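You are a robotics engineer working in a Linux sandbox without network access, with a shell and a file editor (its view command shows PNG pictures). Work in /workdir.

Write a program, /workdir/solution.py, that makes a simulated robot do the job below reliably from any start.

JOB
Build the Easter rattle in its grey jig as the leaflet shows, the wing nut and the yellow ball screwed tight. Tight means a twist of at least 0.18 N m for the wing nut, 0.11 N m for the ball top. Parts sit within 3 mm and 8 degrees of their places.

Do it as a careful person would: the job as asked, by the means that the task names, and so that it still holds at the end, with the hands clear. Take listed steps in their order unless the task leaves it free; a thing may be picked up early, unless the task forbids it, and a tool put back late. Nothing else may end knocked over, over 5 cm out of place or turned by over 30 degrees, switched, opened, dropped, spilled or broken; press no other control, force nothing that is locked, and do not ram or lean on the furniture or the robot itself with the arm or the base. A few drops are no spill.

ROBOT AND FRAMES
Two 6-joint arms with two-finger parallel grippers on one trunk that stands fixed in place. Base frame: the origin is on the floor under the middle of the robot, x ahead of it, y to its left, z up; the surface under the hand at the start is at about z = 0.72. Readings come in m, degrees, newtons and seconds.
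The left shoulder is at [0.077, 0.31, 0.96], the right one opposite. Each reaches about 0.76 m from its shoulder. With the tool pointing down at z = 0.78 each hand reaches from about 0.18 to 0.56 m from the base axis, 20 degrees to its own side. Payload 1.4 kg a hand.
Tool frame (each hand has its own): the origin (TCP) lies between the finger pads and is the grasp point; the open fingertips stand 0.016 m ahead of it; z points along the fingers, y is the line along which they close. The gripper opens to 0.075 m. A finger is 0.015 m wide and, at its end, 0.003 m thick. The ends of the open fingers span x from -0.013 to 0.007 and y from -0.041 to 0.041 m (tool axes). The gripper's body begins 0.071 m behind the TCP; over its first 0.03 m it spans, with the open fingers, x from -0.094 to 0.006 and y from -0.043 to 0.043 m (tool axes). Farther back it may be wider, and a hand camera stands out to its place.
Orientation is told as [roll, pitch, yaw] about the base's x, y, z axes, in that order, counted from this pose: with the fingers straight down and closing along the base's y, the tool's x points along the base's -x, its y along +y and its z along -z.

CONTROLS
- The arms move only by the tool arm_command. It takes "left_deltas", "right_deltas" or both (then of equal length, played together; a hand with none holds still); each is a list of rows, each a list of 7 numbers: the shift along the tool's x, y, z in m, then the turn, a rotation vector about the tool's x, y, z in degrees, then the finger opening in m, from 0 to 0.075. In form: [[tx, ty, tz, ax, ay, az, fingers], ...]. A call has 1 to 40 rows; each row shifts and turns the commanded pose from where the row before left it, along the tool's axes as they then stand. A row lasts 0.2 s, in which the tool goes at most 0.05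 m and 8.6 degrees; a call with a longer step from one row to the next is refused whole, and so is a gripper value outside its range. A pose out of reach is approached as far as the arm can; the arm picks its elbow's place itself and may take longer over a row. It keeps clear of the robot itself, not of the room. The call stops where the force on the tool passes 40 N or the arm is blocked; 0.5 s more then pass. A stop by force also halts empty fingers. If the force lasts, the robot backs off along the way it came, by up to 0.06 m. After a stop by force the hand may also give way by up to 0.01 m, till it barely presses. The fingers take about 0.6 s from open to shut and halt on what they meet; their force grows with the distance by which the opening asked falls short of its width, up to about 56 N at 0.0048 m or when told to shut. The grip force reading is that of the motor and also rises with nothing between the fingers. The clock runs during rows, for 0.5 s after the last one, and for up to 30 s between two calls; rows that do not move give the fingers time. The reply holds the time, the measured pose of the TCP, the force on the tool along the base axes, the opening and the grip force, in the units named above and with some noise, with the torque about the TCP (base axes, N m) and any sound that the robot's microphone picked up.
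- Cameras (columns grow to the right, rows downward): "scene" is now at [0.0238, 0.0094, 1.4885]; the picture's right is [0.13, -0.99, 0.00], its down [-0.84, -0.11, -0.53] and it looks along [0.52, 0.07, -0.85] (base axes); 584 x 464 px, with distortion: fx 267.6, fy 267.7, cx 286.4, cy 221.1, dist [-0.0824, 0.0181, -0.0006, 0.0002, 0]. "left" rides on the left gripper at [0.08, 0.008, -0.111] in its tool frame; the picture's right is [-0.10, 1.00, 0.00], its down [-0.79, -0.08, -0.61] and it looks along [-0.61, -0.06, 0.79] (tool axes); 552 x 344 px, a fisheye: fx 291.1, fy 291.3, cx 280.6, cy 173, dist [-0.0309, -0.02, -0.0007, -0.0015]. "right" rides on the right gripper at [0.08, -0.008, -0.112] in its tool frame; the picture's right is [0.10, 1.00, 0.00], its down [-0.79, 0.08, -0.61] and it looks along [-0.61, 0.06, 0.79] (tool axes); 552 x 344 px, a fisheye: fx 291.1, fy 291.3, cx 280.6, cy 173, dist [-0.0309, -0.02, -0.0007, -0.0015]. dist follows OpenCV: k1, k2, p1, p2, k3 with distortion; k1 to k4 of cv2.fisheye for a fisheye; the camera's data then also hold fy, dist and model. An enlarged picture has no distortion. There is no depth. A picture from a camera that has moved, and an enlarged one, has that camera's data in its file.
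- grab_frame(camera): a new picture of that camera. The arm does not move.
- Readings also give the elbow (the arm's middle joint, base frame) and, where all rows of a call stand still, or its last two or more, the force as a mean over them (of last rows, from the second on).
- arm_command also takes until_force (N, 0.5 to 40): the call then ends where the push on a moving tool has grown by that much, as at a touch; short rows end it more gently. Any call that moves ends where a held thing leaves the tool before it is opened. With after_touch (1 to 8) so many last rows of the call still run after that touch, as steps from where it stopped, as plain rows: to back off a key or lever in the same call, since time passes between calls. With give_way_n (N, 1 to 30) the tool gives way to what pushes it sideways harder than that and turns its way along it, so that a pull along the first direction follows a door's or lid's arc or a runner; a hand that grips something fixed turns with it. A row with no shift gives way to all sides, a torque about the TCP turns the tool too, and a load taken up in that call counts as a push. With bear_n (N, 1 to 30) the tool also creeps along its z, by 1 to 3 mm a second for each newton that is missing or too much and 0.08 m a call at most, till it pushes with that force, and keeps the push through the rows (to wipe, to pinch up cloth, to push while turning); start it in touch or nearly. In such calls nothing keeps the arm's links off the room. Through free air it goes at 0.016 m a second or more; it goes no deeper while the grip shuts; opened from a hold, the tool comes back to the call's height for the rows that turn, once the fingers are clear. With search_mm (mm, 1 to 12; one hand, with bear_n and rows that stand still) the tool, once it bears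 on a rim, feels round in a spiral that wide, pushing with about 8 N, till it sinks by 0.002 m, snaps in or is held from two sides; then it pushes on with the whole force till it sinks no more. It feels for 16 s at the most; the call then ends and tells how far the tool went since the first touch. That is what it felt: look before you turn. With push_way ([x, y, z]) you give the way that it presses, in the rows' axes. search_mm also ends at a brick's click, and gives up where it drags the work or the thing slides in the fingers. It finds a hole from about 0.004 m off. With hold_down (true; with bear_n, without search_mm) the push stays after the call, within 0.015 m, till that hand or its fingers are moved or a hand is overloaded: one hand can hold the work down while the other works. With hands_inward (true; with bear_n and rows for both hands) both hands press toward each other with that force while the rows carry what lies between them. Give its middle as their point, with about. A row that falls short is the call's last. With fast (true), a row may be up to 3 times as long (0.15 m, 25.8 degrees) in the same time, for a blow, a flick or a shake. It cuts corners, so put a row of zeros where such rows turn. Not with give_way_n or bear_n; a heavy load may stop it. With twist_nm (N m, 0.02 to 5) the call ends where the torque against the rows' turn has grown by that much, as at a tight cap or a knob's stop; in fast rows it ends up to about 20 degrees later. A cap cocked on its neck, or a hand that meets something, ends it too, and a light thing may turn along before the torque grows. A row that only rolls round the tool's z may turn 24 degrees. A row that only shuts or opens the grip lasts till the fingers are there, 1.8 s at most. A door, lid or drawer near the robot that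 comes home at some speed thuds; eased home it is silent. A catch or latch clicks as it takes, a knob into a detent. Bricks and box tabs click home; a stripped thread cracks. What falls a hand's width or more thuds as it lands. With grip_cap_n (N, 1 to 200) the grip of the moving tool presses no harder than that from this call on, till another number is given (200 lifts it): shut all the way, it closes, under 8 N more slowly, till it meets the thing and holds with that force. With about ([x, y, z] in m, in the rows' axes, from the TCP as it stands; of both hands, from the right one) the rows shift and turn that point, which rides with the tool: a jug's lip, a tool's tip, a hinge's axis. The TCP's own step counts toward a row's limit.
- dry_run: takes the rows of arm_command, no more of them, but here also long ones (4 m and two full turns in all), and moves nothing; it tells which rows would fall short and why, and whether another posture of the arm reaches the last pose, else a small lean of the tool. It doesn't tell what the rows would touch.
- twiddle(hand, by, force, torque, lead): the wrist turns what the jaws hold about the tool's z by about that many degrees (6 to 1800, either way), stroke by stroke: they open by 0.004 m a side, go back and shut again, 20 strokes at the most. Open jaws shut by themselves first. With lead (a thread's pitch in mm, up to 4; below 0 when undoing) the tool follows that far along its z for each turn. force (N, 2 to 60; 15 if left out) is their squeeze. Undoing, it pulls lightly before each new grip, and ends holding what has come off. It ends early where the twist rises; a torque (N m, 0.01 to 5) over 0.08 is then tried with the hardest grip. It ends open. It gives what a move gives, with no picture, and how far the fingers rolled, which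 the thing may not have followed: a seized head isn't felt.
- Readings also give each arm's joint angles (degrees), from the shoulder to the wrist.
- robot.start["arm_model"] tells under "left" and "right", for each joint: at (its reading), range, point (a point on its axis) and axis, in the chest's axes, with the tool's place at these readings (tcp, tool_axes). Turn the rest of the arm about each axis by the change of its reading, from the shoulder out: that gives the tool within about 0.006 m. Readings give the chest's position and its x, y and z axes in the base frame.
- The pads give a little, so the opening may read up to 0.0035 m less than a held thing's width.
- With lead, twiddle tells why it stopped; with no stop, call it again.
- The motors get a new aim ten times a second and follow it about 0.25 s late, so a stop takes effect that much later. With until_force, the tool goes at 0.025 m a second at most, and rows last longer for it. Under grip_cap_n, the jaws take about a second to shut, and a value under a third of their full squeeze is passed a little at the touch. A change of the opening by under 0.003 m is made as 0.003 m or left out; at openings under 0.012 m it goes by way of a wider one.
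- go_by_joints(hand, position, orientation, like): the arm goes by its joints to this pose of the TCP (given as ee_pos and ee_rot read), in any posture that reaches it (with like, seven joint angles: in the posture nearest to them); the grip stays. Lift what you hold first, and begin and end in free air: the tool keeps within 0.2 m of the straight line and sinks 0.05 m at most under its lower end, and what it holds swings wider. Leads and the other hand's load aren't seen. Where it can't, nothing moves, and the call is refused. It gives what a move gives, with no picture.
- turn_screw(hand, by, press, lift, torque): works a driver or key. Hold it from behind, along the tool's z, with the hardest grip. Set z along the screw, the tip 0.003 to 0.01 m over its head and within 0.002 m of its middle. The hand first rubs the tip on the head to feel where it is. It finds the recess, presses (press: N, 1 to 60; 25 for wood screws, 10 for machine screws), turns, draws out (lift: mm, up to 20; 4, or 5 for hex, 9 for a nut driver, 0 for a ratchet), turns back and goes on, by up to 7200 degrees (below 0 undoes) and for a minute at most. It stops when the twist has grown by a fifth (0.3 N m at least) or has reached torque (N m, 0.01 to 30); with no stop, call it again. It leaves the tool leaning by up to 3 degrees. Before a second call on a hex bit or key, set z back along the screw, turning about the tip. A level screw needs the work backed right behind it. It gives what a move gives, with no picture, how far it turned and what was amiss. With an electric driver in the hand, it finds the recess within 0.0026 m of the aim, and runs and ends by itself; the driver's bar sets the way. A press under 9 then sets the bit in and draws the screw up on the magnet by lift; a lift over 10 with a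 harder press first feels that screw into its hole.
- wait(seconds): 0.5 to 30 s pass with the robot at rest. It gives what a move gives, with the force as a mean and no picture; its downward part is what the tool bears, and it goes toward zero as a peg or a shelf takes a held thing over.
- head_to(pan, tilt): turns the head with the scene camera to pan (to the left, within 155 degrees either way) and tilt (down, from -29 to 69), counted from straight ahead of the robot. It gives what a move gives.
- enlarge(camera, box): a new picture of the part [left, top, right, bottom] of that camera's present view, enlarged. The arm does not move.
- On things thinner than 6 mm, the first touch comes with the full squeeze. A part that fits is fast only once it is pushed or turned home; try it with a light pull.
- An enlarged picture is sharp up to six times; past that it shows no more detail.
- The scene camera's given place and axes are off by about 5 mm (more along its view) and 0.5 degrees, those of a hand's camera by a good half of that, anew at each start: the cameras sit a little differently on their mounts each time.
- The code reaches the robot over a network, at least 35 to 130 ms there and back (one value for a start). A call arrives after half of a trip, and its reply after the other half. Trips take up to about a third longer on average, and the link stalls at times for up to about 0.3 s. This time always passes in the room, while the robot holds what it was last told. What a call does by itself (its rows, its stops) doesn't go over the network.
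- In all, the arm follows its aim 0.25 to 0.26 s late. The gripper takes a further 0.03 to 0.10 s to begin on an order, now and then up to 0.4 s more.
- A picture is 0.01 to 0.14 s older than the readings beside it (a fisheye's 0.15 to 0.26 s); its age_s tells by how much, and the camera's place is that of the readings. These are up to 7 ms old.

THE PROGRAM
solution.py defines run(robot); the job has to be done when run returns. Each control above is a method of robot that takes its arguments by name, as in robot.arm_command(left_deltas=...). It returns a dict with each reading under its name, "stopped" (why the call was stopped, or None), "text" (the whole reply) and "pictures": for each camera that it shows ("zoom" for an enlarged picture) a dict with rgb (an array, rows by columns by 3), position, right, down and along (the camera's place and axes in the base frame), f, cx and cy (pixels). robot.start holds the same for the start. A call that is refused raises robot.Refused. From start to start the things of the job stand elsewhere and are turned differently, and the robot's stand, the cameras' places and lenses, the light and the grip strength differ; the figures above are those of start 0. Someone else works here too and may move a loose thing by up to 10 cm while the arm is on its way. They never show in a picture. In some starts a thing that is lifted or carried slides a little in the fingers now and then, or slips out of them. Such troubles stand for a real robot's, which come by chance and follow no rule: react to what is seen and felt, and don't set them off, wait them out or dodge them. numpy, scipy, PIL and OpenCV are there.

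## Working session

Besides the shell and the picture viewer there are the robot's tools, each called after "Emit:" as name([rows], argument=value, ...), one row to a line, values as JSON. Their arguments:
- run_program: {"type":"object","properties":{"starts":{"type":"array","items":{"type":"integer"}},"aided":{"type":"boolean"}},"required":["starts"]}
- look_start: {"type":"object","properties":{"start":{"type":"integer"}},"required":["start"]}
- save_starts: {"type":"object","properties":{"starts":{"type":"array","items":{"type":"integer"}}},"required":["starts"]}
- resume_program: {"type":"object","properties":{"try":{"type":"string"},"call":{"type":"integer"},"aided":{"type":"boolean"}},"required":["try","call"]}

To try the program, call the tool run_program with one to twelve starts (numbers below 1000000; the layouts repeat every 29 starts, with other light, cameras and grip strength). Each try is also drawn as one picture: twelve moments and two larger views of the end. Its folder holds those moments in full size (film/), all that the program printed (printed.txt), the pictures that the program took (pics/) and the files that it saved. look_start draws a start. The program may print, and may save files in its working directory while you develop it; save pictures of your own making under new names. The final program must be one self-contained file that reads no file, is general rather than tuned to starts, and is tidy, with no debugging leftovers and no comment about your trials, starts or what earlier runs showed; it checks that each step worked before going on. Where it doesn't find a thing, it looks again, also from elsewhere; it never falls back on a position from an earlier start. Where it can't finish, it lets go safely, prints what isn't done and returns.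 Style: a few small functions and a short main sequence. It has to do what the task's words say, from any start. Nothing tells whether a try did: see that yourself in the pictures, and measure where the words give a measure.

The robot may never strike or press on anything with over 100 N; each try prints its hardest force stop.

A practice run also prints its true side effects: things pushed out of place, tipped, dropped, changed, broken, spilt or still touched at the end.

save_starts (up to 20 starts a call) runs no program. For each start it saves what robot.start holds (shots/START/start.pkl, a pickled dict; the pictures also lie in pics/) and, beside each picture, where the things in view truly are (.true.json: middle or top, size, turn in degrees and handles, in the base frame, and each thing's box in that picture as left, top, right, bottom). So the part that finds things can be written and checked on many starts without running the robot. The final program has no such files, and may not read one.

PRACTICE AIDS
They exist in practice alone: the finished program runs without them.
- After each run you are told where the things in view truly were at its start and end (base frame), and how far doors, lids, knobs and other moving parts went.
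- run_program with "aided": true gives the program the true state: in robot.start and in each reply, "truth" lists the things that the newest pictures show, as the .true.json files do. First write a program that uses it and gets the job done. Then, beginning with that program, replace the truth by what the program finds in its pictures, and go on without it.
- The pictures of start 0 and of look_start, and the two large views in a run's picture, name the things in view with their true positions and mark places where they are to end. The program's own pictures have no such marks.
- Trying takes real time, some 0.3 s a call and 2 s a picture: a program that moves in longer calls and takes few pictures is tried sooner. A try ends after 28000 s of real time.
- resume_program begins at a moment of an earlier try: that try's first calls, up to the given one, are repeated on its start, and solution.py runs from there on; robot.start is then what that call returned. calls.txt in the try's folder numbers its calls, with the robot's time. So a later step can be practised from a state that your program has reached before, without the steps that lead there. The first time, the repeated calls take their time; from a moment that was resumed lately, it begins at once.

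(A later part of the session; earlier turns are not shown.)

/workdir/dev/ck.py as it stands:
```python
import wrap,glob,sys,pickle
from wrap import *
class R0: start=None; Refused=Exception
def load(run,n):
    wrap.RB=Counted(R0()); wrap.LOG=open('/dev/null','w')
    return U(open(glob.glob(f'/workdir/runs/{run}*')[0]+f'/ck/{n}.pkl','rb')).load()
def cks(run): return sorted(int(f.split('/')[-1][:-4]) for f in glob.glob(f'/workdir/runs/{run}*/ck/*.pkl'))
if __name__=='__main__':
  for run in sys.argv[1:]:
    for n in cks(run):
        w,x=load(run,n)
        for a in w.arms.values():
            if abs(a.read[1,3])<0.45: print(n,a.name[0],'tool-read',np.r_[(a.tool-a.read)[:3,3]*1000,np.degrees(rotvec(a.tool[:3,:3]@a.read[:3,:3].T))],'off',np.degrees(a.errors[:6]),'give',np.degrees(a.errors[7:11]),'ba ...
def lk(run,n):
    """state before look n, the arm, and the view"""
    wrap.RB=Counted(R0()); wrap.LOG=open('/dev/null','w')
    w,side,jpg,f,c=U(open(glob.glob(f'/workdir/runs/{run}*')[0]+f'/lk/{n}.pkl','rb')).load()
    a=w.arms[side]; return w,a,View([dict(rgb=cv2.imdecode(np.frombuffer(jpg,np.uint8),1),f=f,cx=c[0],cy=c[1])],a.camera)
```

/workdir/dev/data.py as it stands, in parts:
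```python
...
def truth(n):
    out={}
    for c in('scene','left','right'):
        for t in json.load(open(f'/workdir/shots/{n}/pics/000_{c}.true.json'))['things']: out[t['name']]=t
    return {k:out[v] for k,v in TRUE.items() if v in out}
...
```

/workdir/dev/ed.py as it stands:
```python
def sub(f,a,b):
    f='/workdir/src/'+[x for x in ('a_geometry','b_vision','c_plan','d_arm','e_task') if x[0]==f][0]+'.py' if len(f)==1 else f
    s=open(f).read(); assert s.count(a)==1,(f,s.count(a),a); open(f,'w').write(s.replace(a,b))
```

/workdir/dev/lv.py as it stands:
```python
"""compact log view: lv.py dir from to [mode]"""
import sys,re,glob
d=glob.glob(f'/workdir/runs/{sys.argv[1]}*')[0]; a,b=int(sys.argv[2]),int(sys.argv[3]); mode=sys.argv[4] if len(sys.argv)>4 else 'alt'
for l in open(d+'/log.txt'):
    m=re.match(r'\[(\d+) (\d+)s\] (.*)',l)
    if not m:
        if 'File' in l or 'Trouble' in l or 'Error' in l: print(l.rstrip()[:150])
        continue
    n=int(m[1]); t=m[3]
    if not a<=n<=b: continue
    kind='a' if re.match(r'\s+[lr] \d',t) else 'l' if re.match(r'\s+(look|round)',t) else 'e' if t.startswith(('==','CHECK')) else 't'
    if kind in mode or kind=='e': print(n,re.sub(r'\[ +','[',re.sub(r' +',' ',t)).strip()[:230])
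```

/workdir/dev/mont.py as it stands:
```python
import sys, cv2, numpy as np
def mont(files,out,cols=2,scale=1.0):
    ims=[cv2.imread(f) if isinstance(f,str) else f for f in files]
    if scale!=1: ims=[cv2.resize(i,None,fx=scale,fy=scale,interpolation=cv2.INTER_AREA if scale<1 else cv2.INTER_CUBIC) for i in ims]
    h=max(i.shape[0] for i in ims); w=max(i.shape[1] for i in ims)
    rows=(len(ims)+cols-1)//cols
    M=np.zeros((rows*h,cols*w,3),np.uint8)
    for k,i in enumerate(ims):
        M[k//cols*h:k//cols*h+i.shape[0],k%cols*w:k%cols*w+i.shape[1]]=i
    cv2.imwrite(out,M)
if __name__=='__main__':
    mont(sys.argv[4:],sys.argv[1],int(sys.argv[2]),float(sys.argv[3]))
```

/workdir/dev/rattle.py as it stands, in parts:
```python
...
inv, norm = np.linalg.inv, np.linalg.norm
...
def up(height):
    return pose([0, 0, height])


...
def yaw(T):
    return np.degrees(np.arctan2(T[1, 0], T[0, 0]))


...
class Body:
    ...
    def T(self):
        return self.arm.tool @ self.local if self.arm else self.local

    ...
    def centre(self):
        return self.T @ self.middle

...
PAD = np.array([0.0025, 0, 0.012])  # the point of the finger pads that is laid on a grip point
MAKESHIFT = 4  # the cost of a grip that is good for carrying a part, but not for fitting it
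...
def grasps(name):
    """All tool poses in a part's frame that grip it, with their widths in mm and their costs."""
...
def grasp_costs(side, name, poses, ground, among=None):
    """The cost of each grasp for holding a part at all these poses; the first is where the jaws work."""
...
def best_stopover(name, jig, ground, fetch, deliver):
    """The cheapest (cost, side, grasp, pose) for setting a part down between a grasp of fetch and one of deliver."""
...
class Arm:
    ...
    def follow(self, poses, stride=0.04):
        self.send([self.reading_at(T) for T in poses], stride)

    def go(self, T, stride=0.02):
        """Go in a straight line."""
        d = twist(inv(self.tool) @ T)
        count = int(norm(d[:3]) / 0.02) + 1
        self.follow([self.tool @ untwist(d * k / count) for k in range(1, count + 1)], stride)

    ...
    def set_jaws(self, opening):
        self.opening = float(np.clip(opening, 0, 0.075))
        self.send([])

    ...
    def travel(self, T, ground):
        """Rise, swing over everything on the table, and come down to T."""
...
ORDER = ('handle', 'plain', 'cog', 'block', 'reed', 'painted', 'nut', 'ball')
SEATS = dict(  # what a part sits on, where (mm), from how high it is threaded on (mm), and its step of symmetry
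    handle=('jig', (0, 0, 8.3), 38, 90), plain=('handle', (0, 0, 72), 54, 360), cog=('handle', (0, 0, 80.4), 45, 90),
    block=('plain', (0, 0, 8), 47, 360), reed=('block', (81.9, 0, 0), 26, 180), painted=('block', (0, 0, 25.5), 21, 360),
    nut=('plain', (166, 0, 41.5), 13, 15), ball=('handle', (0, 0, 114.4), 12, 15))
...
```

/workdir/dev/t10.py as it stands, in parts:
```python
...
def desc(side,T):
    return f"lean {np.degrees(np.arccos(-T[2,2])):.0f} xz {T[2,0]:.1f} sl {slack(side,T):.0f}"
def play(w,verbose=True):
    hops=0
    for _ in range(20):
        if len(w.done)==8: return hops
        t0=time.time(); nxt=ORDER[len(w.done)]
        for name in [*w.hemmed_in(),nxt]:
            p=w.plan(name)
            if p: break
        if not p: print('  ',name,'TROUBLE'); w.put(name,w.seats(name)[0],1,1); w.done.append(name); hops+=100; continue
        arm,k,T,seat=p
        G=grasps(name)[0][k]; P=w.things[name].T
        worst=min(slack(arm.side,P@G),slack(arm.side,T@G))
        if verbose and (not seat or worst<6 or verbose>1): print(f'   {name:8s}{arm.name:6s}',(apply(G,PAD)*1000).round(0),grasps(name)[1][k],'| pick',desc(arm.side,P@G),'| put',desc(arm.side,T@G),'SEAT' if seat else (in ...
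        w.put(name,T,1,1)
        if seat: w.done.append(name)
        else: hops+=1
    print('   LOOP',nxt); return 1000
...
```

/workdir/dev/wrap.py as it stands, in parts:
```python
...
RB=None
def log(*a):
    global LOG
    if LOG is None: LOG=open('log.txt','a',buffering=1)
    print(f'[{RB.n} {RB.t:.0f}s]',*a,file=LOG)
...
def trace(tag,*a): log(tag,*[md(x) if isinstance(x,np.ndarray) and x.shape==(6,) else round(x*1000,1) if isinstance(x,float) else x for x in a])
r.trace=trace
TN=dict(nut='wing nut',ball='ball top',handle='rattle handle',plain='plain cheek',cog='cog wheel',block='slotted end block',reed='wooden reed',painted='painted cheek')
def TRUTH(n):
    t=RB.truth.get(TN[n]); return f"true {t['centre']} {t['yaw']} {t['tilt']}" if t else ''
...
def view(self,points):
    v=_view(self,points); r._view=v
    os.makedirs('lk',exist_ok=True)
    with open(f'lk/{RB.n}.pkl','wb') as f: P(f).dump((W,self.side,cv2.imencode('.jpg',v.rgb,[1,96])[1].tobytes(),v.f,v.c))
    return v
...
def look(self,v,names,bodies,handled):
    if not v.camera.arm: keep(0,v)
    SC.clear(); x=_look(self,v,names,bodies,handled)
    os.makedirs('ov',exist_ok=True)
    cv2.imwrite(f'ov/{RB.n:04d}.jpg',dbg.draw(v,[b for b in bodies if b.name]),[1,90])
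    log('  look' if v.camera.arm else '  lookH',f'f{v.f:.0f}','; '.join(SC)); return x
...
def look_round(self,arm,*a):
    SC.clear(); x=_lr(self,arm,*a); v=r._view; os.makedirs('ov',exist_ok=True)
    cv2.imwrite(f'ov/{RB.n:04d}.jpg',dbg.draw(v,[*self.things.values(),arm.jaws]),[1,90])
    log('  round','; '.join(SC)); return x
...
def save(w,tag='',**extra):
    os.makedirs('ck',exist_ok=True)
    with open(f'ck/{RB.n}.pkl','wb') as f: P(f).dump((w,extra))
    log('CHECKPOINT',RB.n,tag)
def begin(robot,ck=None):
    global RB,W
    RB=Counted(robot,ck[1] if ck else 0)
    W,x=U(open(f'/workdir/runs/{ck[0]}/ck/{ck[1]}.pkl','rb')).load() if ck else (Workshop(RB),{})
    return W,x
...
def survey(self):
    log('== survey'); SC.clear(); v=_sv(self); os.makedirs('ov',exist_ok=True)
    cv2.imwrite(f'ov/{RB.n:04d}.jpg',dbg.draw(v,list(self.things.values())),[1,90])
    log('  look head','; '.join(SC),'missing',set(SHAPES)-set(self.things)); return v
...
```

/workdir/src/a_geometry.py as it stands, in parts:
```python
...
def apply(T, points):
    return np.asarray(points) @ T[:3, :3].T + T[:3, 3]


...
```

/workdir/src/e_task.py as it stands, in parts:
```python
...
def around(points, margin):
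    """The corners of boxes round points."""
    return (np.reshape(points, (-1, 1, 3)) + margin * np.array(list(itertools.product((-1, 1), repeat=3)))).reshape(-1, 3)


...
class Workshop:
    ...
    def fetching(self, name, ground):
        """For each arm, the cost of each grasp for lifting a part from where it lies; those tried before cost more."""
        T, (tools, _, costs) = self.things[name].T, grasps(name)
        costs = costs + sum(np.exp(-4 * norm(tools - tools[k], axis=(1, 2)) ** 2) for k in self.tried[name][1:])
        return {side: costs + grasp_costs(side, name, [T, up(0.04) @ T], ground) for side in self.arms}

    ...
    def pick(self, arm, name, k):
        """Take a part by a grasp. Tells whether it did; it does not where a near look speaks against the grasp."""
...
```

```bash
cd /workdir/dev; python - <<'EOF'
from ed import sub
sub('/workdir/dev/wrap.py',"r.trace=trace\n","def trace2(tag,*a):\n    trace(tag,*a)\n    if 'TROUBLE' in tag: save(W,'trouble')\nr.trace=trace2\n")
sub('/workdir/dev/t10.py',"(not seat or worst<6 or verbose>1)","(not seat or worst<6 or verbose>1 or name in ('reed','nut'))")
EOF
python t9.py 2>&1 | cut -c1-200; python t10.py 2>&1 | cut -c1-150
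```

```text
1 10.4s jig:0.64 painted:0.42 block:0.67 ball:0.48 rack:0.64 plain:0.47 cog:0.37 nut:0.38
    plain[-1  3  1]y-0 tilt 23 23 missing set()
2 8.1s jig:0.54 painted:0.41 block:0.74 ball:0.76 rack:0.8 plain:0.46 cog:0.42 nut:0.38
    handle[3 0 0]y1 plain[-4  4  0]y1 painted[-3  1  0]y1 reed[5 0 0]y1 ball[2 4 0]y42 nut[-4  0  0]y0 rack[ 5 -1  0]y-179 rest[-4  2  0]y1 tilt 5 5 missing set()
3 7.1s jig:0.59 painted:0.45 block:0.65 ball:0.82 rack:0.79 plain:0.41 cog:0.41 nut:0.39
    plain[3 0 3]y0 painted[5 3 0]y-1 tilt 23 20 missing set()
4 7.8s jig:0.53 painted:0.44 block:0.58 ball:0.78 rack:0.68 plain:0.56 cog:0.37 nut:0.46
    handle[-3 -1  0]y-1 plain[2 2 1]y0 painted[3 3 0]y-1 reed[-3 -2  0]y-1 rack[-4 -1  0]y179 tilt 1 0 missing set()
5 10.3s jig:0.52 painted:0.42 block:0.78 ball:0.78 rack:0.76 plain:0.52 cog:0.35 nut:0.32
    plain[0 2 0]y-0 tilt 6 6 missing set()
6 8.2s jig:0.53 painted:0.47 block:0.82 ball:0.84 rack:0.67 plain:0.46 cog:0.42 nut:0.38
    plain[0 0 1]y0 tilt 2 3 missing set()
7 7.4s jig:0.58 painted:0.42 block:0.64 ball:0.73 rack:0.77 plain:0.51 cog:0.36 nut:0.35
    plain[0 2 0]y1 rest[-1  3  0]y0 tilt 5 7 missing set()
8 7.7s jig:0.44 painted:0.37 block:0.71 ball:0.72 rack:0.79 plain:0.34 cog:0.34 nut:0.38
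    plain[-1 -2  7]y1 painted[2 4 0]y-0 rest[1 3 0]y-1 tilt 3 2 missing set()
9 9.8s jig:0.46 painted:0.45 block:0.8 ball:0.82 rack:0.66 plain:0.53 cog:0.48 nut:0.28
    handle[ 3 -2  0]y0 plain[-3  2  1]y1 reed[ 3 -2  0]y0 rack[ 3 -2  0]y-180 tilt 0 0 missing set()
10 7.6s jig:0.59 painted:0.38 block:0.72 ball:0.79 rack:0.81 plain:0.47 cog:0.44 nut:0.33
    plain[1 0 4]y-1 painted[3 3 0]y-0 tilt 22 23 missing set()
12 8.0s jig:0.41 painted:0.42 block:0.67 ball:0.73 rack:0.75 plain:0.41 cog:0.47 nut:0.4
    plain[1 0 0]y1 painted[0 3 0]y0 tilt 5 5 missing set()
13 6.4s jig:0.42 painted:0.42 block:0.78 ball:0.79 rack:0.64 plain:0.45 cog:0.4 nut:0.0
    plain[ 3 -4  2]y-1 painted[ 8 -3  0]y-1 cog[ 3 -1  0]y179 reed[-3  2  0]y-1 rack[-3  2  0]y-1 tilt 10 9 missing {'nut'}
layout 1 [0.51 0.23]
   plain   left   [166.  -0.  36.] 6 | pick lean 23 xz -0.3 sl 33 | put lean 40 xz -0.6 sl 26 [-0.12 -0.09]  0.8s
   reed    left   [-45.  -0.  17.] 3 | pick lean 40 xz -0.6 sl 17 | put lean 40 xz -0.6 sl 27 SEAT  0.4s
   nut     left   [ 0.  0. 12.] 33 | pick lean 24 xz 0.4 sl 23 | put lean 35 xz -0.6 sl 25 [-0.11 -0.11]  0.9s
   nut     left   [ 0.  0. 12.] 33 | pick lean 5 xz 0.1 sl 38 | put lean 25 xz -0.4 sl 28 SEAT  0.6s
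layout 2 [0.52 0.08]
   reed    right  [ 0.  0. 17.] 3 | pick lean 35 xz -0.6 sl 13 | put lean 35 xz -0.6 sl 25 SEAT  0.4s
   nut     left   [ 0.  0. 12.] 33 | pick lean 28 xz -0.5 sl 12 | put lean 35 xz 0.6 sl 29 [-0.32 -0.06]  1.0s
   nut     left   [ 0.  0. 12.] 33 | pick lean 5 xz -0.1 sl 23 | put lean 35 xz -0.6 sl 22 SEAT  0.7s
layout 3 [0.58 0.17]
   plain   left   [95. -0.  7.] 40 | pick lean 32 xz -0.3 sl 23 | put lean 25 xz -0.4 sl 42 [-0.01 -0.13]  0.8s
   reed    right  [ 0.  0. 17.] 3 | pick lean 15 xz -0.3 sl 40 | put lean 15 xz -0.3 sl 40 [ 0.12 -0.18]  0.5s
   reed    left   [ 0.  0. 12.] 3 | pick lean 50 xz -0.8 sl 41 | put lean 50 xz -0.8 sl 17 SEAT  0.5s
   painted left   [80. -0.  6.] 40 | pick lean 0 xz -0.0 sl 27 | put lean 0 xz 0.0 sl 15 [-0.04 -0.12]  0.4s
   nut     left   [ 0.  0. 12.] 33 | pick lean 37 xz -0.6 sl 31 | put lean 25 xz 0.4 sl 37 [-0.02 -0.13]  0.7s
   nut     left   [ 0.  0. 12.] 33 | pick lean 5 xz -0.1 sl 25 | put lean 35 xz -0.6 sl 26 SEAT  0.5s
layout 4 [0.52 0.12]
   block   left   [150.   0.  12.] 60 | pick lean 35 xz -0.6 sl 24 | put lean 35 xz -0.6 sl 19 [ 0.29 -0.01]  0.8s
   reed    right  [ 0.  0. 17.] 3 | pick lean 40 xz -0.6 sl 18 | put lean 40 xz -0.6 sl 27 SEAT  0.5s
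   painted left   [80. -0.  6.] 40 | pick lean 5 xz -0.1 sl 42 | put lean 5 xz -0.1 sl 18 [-0.18 -0.07]  0.5s
   nut     right  [ 0.  0. 12.] 33 | pick lean 37 xz -0.6 sl 51 | put lean 25 xz 0.4 sl 28 [ 0.16 -0.13]  1.0s
   nut     right  [ 0.  0. 12.] 33 | pick lean 5 xz 0.1 sl 22 | put lean 25 xz -0.4 sl 35 SEAT  0.7s
layout 5 [0.52 0.23]
   plain   left   [166.   0.  36.] 6 | pick lean 15 xz -0.3 sl 22 | put lean 20 xz -0.3 sl 21 [ 0.01 -0.17]  0.7s
   reed    right  [-15.   0.  17.] 3 | pick lean 60 xz -0.9 sl 39 | put lean 60 xz -0.9 sl 20 SEAT  0.5s
   nut     left   [ 0.  0. 10.] 33 | pick lean 19 xz 0.3 sl 46 | put lean 45 xz -0.7 sl 33 [-0.15 -0.11]  0.9s
   nut     left   [ 0.  0. 12.] 33 | pick lean 5 xz 0.1 sl 41 | put lean 25 xz -0.4 sl 28 SEAT  0.7s
layout 6 [0.51 0.12]
   nut     left   [2. 0. 9.] 31 | pick lean 43 xz -0.7 sl 26 | put lean 40 xz -0.6 sl 61 [-0.33  0.04] EARLY 1.5s
   block   left   [150.  -0.  12.] 40 | pick lean 15 xz -0.3 sl 56 | put lean 15 xz -0.3 sl 56 [0.03 0.02]  0.8s
   reed    right  [ 0.  0. 17.] 3 | pick lean 35 xz -0.6 sl 10 | put lean 35 xz -0.6 sl 19 SEAT  0.5s
   nut     left   [ 0.  0. 12.] 33 | pick lean 35 xz -0.6 sl 59 | put lean 35 xz 0.6 sl 35 [ 0.06 -0.14]  0.9s
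   nut     right  [ 0.  0. 12.] 33 | pick lean 5 xz -0.1 sl 29 | put lean 25 xz -0.4 sl 28 SEAT  0.6s
layout 7 [0.51 0.13]
   reed    left   [-15.   0.  17.] 3 | pick lean 35 xz -0.6 sl 23 | put lean 35 xz -0.6 sl 35 SEAT  0.4s
   nut     left   [ 0.  0. 12.] 33 | pick lean 19 xz 0.3 sl 32 | put lean 40 xz -0.6 sl 22 [-0.11 -0.12]  1.0s
   nut     left   [ 0.  0. 12.] 33 | pick lean 0 xz -0.0 sl 50 | put lean 30 xz -0.5 sl 29 SEAT  0.6s
layout 8 [0.56 0.23]
   ball    left   [-0. -0. 11.] 30 | pick lean 35 xz -0.6 sl 17 | put lean 35 xz -0.6 sl 45 [ 0.14 -0.13] EARLY 1.5s
   reed    left   [-15.   0.  17.] 3 | pick lean 50 xz -0.8 sl 16 | put lean 50 xz -0.8 sl 19 SEAT  0.6s
   nut     left   [ 0.  0. 12.] 33 | pick lean 34 xz -0.6 sl 44 | put lean 25 xz 0.4 sl 28 [ 0.03 -0.13]  1.0s
   nut     left   [ 0.  0. 12.] 33 | pick lean 0 xz -0.0 sl 40 | put lean 30 xz -0.5 sl 25 SEAT  0.5s
layout 9 [0.51 0.08]
   plain   left   [80.  0.  6.] 40 | pick lean 10 xz -0.2 sl 24 | put lean 10 xz -0.2 sl 17 [-0.36 -0.15]  0.8s
   block   left   [150.  -0.  12.] 40 | pick lean 15 xz -0.3 sl 57 | put lean 15 xz -0.3 sl 34 [-0.24 -0.04]  0.6s
   reed    right  [ 0.  0. 17.] 3 | pick lean 30 xz -0.5 sl 12 | put lean 30 xz -0.5 sl 23 SEAT  0.4s
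   nut     left   [ 0.  0. 12.] 33 | pick lean 41 xz -0.7 sl 30 | put lean 20 xz 0.3 sl 20 [-0.   -0.14]  0.8s
   nut     left   [ 0.  0. 12.] 33 | pick lean 5 xz -0.1 sl 45 | put lean 35 xz -0.6 sl 26 SEAT  0.6s
layout 10 [0.52 0.06]
   plain   left   [166.   0.  36.] 6 | pick lean 19 xz -0.2 sl 25 | put lean 30 xz -0.5 sl 28 [-0.21 -0.16]  0.8s
   reed    right  [-45.  -0.  17.] 3 | pick lean 35 xz -0.6 sl 40 | put lean 35 xz -0.6 sl 19 SEAT  0.4s
   nut     left   [ 0.  0. 12.] 33 | pick lean 36 xz -0.6 sl 44 | put lean 25 xz 0.4 sl 41 [-0.1  -0.15]  0.8s
   nut     left   [ 0.  0. 12.] 33 | pick lean 10 xz -0.2 sl 27 | put lean 40 xz -0.6 sl 32 SEAT  0.6s
layout 12 [0.51 0.12]
   plain   left   [166.   0.  36.] 6 | pick lean 25 xz -0.4 sl 29 | put lean 30 xz -0.5 sl 52 [ 0.03 -0.14]  0.7s
   block   left   [150.  -0.  12.] 40 | pick lean 15 xz -0.3 sl 22 | put lean 15 xz -0.3 sl 37 [-0.01 -0.06]  0.6s
   reed    right  [ 0.  0. 17.] 3 | pick lean 35 xz -0.6 sl 35 | put lean 35 xz -0.6 sl 20 SEAT  0.4s
   painted left   [80. -0.  6.] 40 | pick lean 10 xz -0.2 sl 46 | put lean 10 xz -0.2 sl 20 [-0.32 -0.17]  0.4s
   nut     left   [ 0.  0. 12.] 33 | pick lean 22 xz 0.4 sl 39 | put lean 35 xz -0.6 sl 38 [-0.14 -0.11]  0.9s
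   nut     left   [ 0.  0. 12.] 33 | pick lean 0 xz 0.0 sl 50 | put lean 30 xz -0.5 sl 27 SEAT  0.6s
layout 13 [ 0.59 -0.21]
   plain   right  [35.  0.  7.] 40 | pick lean 38 xz -0.6 sl 15 | put lean 45 xz -0.7 sl 11 [0.35 0.04]  0.7s
   reed    right  [ 0.  0. 17.] 3 | pick lean 15 xz -0.3 sl 30 | put lean 15 xz -0.3 sl 31 SEAT  0.3s
   nut     right  [1. 0. 9.] 25 | pick lean 0 xz 0.0 sl 23 | put lean 0 xz 0.0 sl 38 [ 0.07 -0.13]  0.8s
   nut     right  [ 0.  0. 12.] 33 | pick lean 25 xz 0.4 sl 28 | put lean 35 xz -0.6 sl 25 [0.35 0.03]  1.0s
   nut     right  [ 0.  0. 12.] 33 | pick lean 5 xz 0.1 sl 37 | put lean 25 xz -0.4 sl 43 SEAT  0.7s
```

```bash
cd /workdir/dev; cat > t20.py <<'EOF'
from ck import *
from t10 import desc
for run,n in (('028_start0',425),('028_start3',528),('028_start5',435),('028_start8',341)):
    w,x=load(run,n); w.tried={k:[] for k in ORDER}
    name='reed'
    print(run,w.things[name].T[:3,3]*1000, round(yaw(w.things[name].T)), w.things['jig'].T[:3,3]*1000)
    earlier, own = ORDER[:ORDER.index(name)], grasps(name)[2]
    fetch = w.fetching(name, w.ground(name))
    seats, entry = w.seats(name), up(SEATS[name][2] / 1000 + 0.006)
    ground, sure = w.ground(name, *earlier, fitted=earlier), np.flatnonzero(own < MAKESHIFT)
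    at_seat = {s: np.array([grasp_costs(s, name, [G, entry @ G], ground, sure) for G in seats]) for s in w.arms}
    for s in fetch:
        c=fetch[s]+at_seat[s]; i,k=np.unravel_index(c.argmin(),c.shape); G=grasps(name)[0][k]
        print('  ',s, np.array([fetch[s].min(), at_seat[s].min(), c.min()]),*([apply(G,PAD)*1000,desc(s,w.things[name].T@G),desc(s,seats[i]@G)] if np.isfinite(c.min()) else []))
EOF
python t20.py; python lv.py 028_start0 445 462 alt | cut -c1-160; python lv.py 028_start3 548 564 alt | cut -c1-160; python - <<'EOF'
import data
for n in range(15):
    t=data.truth(n); print(n,'jig',t['jig']['centre'][:2] if 'jig' in t else None,*[f"{k} {t[k]['centre'][:2]} {t[k]['yaw']}" for k in ('reed','nut') if k in t])
EOF
```

```text
028_start0 [ 526.89 -320.69  740.77] -117 [511.08 123.44 720.45]
   1 [ inf 0.11  inf]
   -1 [0.88 0.64  inf]
028_start3 [ 478.16 -237.52  741.43] -98 [570.77 165.61 720.18]
   1 [8.47 2.03  inf]
   -1 [0.85 8.62  inf]
028_start5 [ 490.61 -178.57  741.21] -124 [517.82 227.46 720.32]
   1 [ inf 0.08  inf]
   -1 [ 0.85  5.04 12.01] [-15.   0.  17.] lean 60 xz -0.9 sl 39 lean 60 xz -0.9 sl 16
028_start8 [ 498.83 -171.14  740.88] -92 [562.77 222.14 720.15]
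   1 [4.74 1.24 8.34] [-15.   0.  17.] lean 50 xz -0.8 sl 14 lean 50 xz -0.8 sl 21
   -1 [0.85  inf  inf]
445 round fingers 0.48 0.0/0.2; reed* 0.50(0.28) 16.0/17.6; jig 0.74 1.7/0.3; painted! 0.10 2.3/0.4
446 r 2 at [387.6 63.5 756.5] lead [2.2 4.5 -8. 1.3 -0.6 0.8] F [-0.3 0.3 3.3] M [-31. 0. -8.] w1.8 g56
447 look f564 reed 0.52 5.9/2.7
448 lookH f1448 jig 0.65 0.0/0.0; reed!* 0.23(0.16) 25.5/4.4
449 r 2 at [390.8 71.4 747.4] lead [-1.1 0.7 -11.6 0.7 0.2 0.6] F [-1.3 -0.9 3.9] M [-30. 2. -10.] w2.1 g56
450 r 1 at [390.7 72.1 745.9] lead [-1.8 0.3 -18. 0.6 0.3 0.5] F [-2.5 -2.5 8.4] M [-25. 1. -4.] w2.1 g56
451 r 1 at [390.6 72.4 746.4] lead [0. -0.3 -1.5 0. 0. 0.2] F [-1.8 -1.1 0.3] M [-3. 6. -1.] w2.1 g56
452 r 0 at [390.8 72.7 746.4] lead [-0.2 -0.6 -1.5 -0.1 -0. 0.1] F [-0.8 -0.3 1.3] M [1. 7. 2.] w15.0 g0
453 r 2 at [389.7 72. 771.6] lead [1.2 0.7 4.8 0.3 -0.3 0. ] F [1. 0.4 -1.1] M [2. -2. -2.] w15.0 g0
453 CHECKPOINT 453 step
453 == plan reed
453 == pick left reed 730
454 r 7 at [388.9 71.1 905. ] lead [0.7 0.9 4.8 0.4 -0.4 -0. ] F [-0.1 0.5 -0.7] M [3. -1. 2.] w15.0 g0
455 r 23 at [218.1 -494.7 969.5] lead [-1.5 -0.1 0.6 -0.1 0. -0.2] F [1.3 -1.1 0. ] M [1. 1. -2.] w15.0 g0
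456 r 1 at [218.1 -494.7 969.5] lead [-1.5 -0.1 0.6 -0.1 0. -0.2] F [0.5 -0.7 -0.1] M [1. -1. 0.] w15.0 g0
457 l 1 at [191.3 513.4 967.7] lead [0. 0.3 0.3 -0.1 -0. 0. ] F [0.2 1.7 0.2] M [-2. -2. -1.] w26.7 g0
458 l 22 at [392.6 64.5 908.2] lead [0.1 -1.2 -0.9 -0.1 -0. -0.4] F [-1.3 1.1 1. ] M [-3. 1. 4.] w26.7 g0
459 l 5 at [393.9 63.6 818.7] lead [-1.2 -0.2 -1.2 -0.1 0. -0.3] F [-0.1 -0.2 0.8] M [-2. 1. 2.] w26.7 g0
460 round fingers 0.57 0.1/0.0; jig 0.69 3.9/0.8; reed 0.46 1.5/2.0
461 l 2 at [393.5 64.4 779.6] lead [1. -0.9 -0.5 -0.2 0. -0.3] F [-1.8 0.2 0.7] M [4. 0. 0.] w14.7 g0
462 look f705 fingers 0.85 0.1/0.1; reed 0.41 1.5/2.1
548 r 1 at [439.9 -12.2 759.2] lead [1.2 -1.1 -1.2 -0. -0.2 -0. ] F [-2.2 -1.4 0.2] M [2. 5. -2.] w2.0 g59
549 look f554 reed 0.84 0.3/0.1
550 lookH f1574 jig 0.75 0.0/0.0; reed 0.79 0.6/0.1
551 r 1 at [441.3 -11.3 752.8] lead [-0.5 -1.9 -3.3 -0.4 0.1 -0. ] F [2.2 2.3 0.6] M [-3. 3. 4.] w2.0 g59
552 r 1 at [440.9 -13.1 748.5] lead [-0.5 -1.4 -3.1 -0.4 0.1 -0. ] F [-0.1 0.7 1. ] M [4. 4. -4.] w2.0 g59
553 r 1 at [441.5 -13.7 748.5] lead [-0.6 0.6 -1. -0.1 0. 0.2] F [2.6 2.1 -1.7] M [6. -4. -3.] w2.0 g58
554 r 0 at [440.3 -13.5 747.3] lead [0.6 0.4 0.2 0. -0. -0. ] F [2.2 0.4 0.7] M [-1. 3. 1.] w15.1 g0
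555 r 2 at [439. -14.8 773.2] lead [1.4 1.4 4.1 0.2 -0.3 0.1] F [-0.9 0.4 -0.3] M [-2. -3. -2.] w15.1 g0
555 CHECKPOINT 555 step
555 == plan reed
555 == pick left reed 816
556 r 7 at [438.2 -15.8 900.6] lead [0.8 1. 6.7 0.4 -0.5 -0.1] F [0. 0.5 -0.7] M [-2. -4. 4.] w15.1 g0
557 r 22 at [206.3 -503.7 968.8] lead [1.3 1.9 1.2 0.4 -0.3 0.2] F [1.2 -1.1 -0.2] M [-3. -1. 3.] w15.1 g0
558 r 1 at [206.3 -503.7 968.8] lead [1.3 1.9 1.2 0.4 -0.3 0.2] F [1.3 0. -0.6] M [-2. 6. -5.] w15.1 g0
559 l 1 at [199.9 505.1 967.9] lead [-0.2 1.4 0.8 0.1 0.4 0. ] F [0.4 1.7 0. ] M [0. 2. -1.] w26.7 g0
560 l 23 at [438.5 -11.6 911.6] lead [-0.7 0.3 -5.7 0.3 0.9 0. ] F [-0.1 0.2 0.5] M [0. 0. -3.] w26.7 g0
561 l 4 at [441.2 -13.5 843.2] lead [-3.2 2.2 -10.1 0.2 1.2 -0.1] F [-0.5 0.2 0.8] M [2. 5. -4.] w26.7 g0
562 round fingers 0.61 0.1/0.1; jig 0.76 3.5/0.5; rack 0.91 1.2/0.5; reed 0.33 2.2/1.9
563 l 4 at [441.9 -11.5 784.9] lead [-2.8 2.3 -7.9 -0. 1.2 0.1] F [-1.2 -1. 1.1] M [2. 1. -1.] w14.8 g0
564 look f843 fingers 0.65 0.0/0.0; reed 0.38 0.7/4.8
  File "/workdir/dev/wrap.py", line 106, in main
  File "/workdir/dev/rattle.py", line 1446, in step
  File "/workdir/dev/rattle.py", line 1346, in move
  File "/workdir/dev/wrap.py", line 63, in g
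  File "/workdir/dev/rattle.py", line 1272, in pick
  File "/workdir/dev/rattle.py", line 1281, in seek
  File "/workdir/dev/wrap.py", line 63, in g
  File "/workdir/dev/rattle.py", line 1140, in scout
  File "/workdir/dev/rattle.py", line 1040, in search
  File "/workdir/dev/rattle.py", line 582, in coloured
0 jig None reed [0.528, -0.324] -117.0 nut [0.573, 0.175] -139.0
1 jig None reed [0.454, -0.207] -94.0 nut [0.391, 0.17] 177.0
2 jig None reed [0.4, -0.278] -84.0 nut [0.333, 0.219] -117.0
3 jig None reed [0.474, -0.233] -98.0 nut [0.399, 0.284] -45.0
4 jig None reed [0.471, -0.26] -92.0 nut [0.381, 0.171] -48.0
5 jig None reed [0.486, -0.185] -124.0 nut [0.344, 0.399] 28.0
6 jig None reed [0.506, -0.302] -92.0 nut [0.632, -0.001] -79.0
7 jig None reed [0.402, -0.202] -97.0 nut [0.338, 0.211] 41.0
8 jig None reed [0.501, -0.173] -92.0 nut [0.439, 0.2] -159.0
9 jig None reed [0.409, -0.334] -96.0 nut [0.634, 0.037] -127.0
10 jig None reed [0.515, -0.361] -115.0 nut [0.603, 0.117] -127.0
11 jig None reed [0.522, -0.159] -81.0 nut [0.511, 0.025] 76.0
12 jig None reed [0.474, -0.21] -58.0 nut [0.374, 0.158] 138.0
13 jig None reed [0.277, -0.473] -107.0 nut [0.527, -0.35] 104.0
14 jig None reed [0.486, -0.255] -76.0 nut [0.426, 0.181] 21.0
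```

```bash
cd /workdir; cat > solution.py <<'EOF'
import sys
sys.path.insert(0,'/workdir/dev')
import wrap
from wrap import *
def run(robot):
    w,x=begin(robot); w.survey(); name='reed'
    def truth(arm,tag):
        arm.view(around(w.things[name].centre[:3,3],0.07)); log('EXP',tag,wrap.TRUTH(name)); return wrap.RB.truth['wooden reed']['tilt']
    for trial in range(4):
        f=w.fetching(name,w.ground(name))[-1]; k=f.argmin(); arm=w.arms[-1]
        if not w.pick(arm,name,k): log('EXP no pick'); continue
        part=arm.held
        only=np.where(np.arange(len(f))==k,0,np.inf)
        _,_,_,spot=best_stopover(name,w.things['jig'].T,w.ground(name),{-1:only},{-1:grasps(name)[2]})
        goal=lambda h:up(h)@spot@inv(part.local)
        arm.travel(goal(0.025),w.ground()); w.look_round(arm); arm.go(goal(0.01)); w.look(arm,name,with_head=True)
        arm.go(goal(0.0),0.004); truth(arm,'at 0')
        arm.follow([goal(-0.005)]); truth(arm,'at -5')
        arm.set_jaws(0.006); truth(arm,'6 mm')
        arm.set_jaws(0.011); truth(arm,'11 mm')
        arm.set_jaws(0.02); t=truth(arm,'20 mm')
        if t>8:
            arm.set_jaws(0); truth(arm,'regripped'); arm.set_jaws(0.02); t=truth(arm,'20 mm at once')
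        arm.go(up(0.03)@arm.tool,0.008)
        if truth(arm,'away')>20: break
EOF
cd dev; python lv.py 028_start0 436 446 alt | cut -c1-170;  cd ../runs; python ../dev/mont.py /tmp/m.png 4 0.7 028_start0/ov/0445.jpg 028_start0/ov/0448.jpg 028_start3/ov/0549.jpg 028_start3/ov/0562.jpg
```

```text
436 look f591 fingers 0.83 0.1/0.1; reed 0.81 0.9/0.3
437 r 1 at [527.7 -319.9 773.8] lead [-0.7 -1. -3. -0.3 0.1 -0.1] F [-1.1 0.3 1. ] M [1. -1. -2.] w15.2 g0
438 r 1 at [527.6 -320.4 769.9] lead [-1.1 -1.2 -2.9 -0.3 0.1 -0.1] F [0.1 0. 0.9] M [-1. 2. -3.] w15.2 g0
439 r 0 at [526.6 -320.7 768.8] lead [-0.1 -0.9 -1.8 -0. 0.2 -0. ] F [1.1 1. -0.5] M [4. 1. -3.] w1.8 g56
440 r 2 at [524.3 -320.8 799.5] lead [2.2 0.1 4.4 0. -0.7 0. ] F [0.1 0.6 -1.9] M [-1. -7. 0.] w1.8 g56
441 look f536 reed 0.86 3.7/2.0
441 CHECKPOINT 441 picked
441 == set_down right
442 r 6 at [521.8 -320.7 912.7] lead [2.4 -0. 6. -0.1 -0.4 0.1] F [7.2 -0.6 -1. ] M [-2. -3. -1.] w1.8 g56
443 r 15 at [387.1 60.6 918.8] lead [0.4 -0.4 -0.2 -0.2 -0.2 -0.1] F [-2. -2.2 -0.3] M [2. -1. 0.] w1.8 g56
444 r 8 at [387.8 61.2 776.3] lead [-0.4 -1. -2.4 -0.2 0.1 0.1] F [3. 3. 0.6] M [1. 3. -1.] w1.8 g56
445 round fingers 0.48 0.0/0.2; reed* 0.50(0.28) 16.0/17.6; jig 0.74 1.7/0.3; painted! 0.10 2.3/0.4
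446 r 2 at [387.6 63.5 756.5] lead [2.2 4.5 -8. 1.3 -0.6 0.8] F [-0.3 0.3 3.3] M [-31. 0. -8.] w1.8 g56
```

View /tmp/m.png

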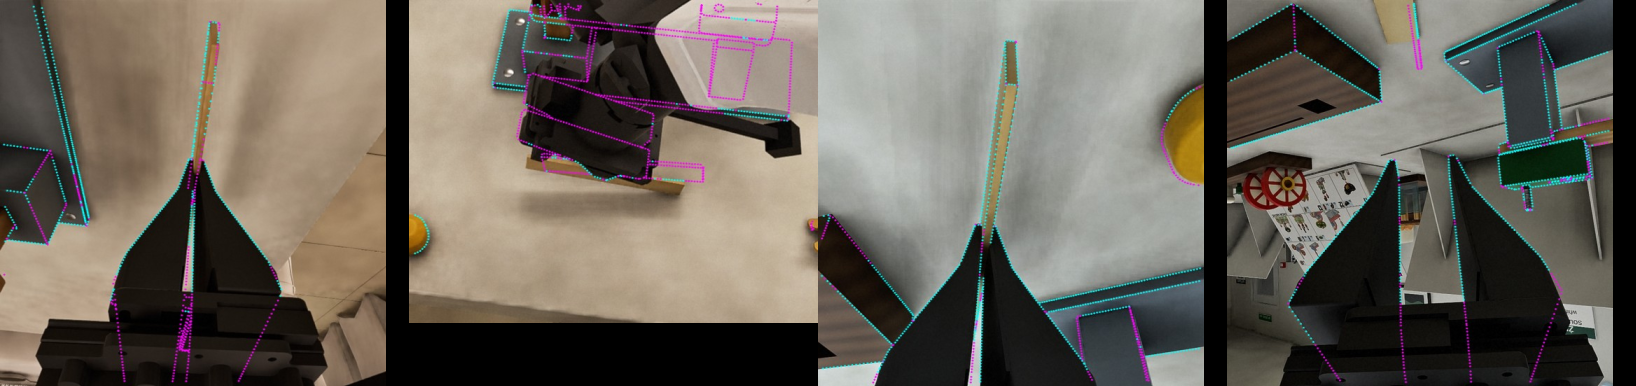

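```bash
cd /workdir; cat solution.py; wc -l src/*.py
```

```text
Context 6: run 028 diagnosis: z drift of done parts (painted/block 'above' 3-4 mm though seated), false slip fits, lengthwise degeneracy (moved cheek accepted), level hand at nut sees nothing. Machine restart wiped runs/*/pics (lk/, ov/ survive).
import sys
sys.path.insert(0,'/workdir/dev')
import wrap
from wrap import *
def run(robot):
    w,x=begin(robot); w.survey(); name='reed'
    def truth(arm,tag):
        arm.view(around(w.things[name].centre[:3,3],0.07)); log('EXP',tag,wrap.TRUTH(name)); return wrap.RB.truth['wooden reed']['tilt']
    for trial in range(4):
        f=w.fetching(name,w.ground(name))[-1]; k=f.argmin(); arm=w.arms[-1]
        if not w.pick(arm,name,k): log('EXP no pick'); continue
        part=arm.held
        only=np.where(np.arange(len(f))==k,0,np.inf)
        _,_,_,spot=best_stopover(name,w.things['jig'].T,w.ground(name),{-1:only},{-1:grasps(name)[2]})
        goal=lambda h:up(h)@spot@inv(part.local)
        arm.travel(goal(0.025),w.ground()); w.look_round(arm); arm.go(goal(0.01)); w.look(arm,name,with_head=True)
        arm.go(goal(0.0),0.004); truth(arm,'at 0')
        arm.follow([goal(-0.005)]); truth(arm,'at -5')
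        arm.set_jaws(0.006); truth(arm,'6 mm')
        arm.set_jaws(0.011); truth(arm,'11 mm')
        arm.set_jaws(0.02); t=truth(arm,'20 mm')
        if t>8:
            arm.set_jaws(0); truth(arm,'regripped'); arm.set_jaws(0.02); t=truth(arm,'20 mm at once')
        arm.go(up(0.03)@arm.tool,0.008)
        if truth(arm,'away')>20: break
  284 src/a_geometry.py
  341 src/b_vision.py
  157 src/c_plan.py
  202 src/d_arm.py
  581 src/e_task.py
 1565 total
```

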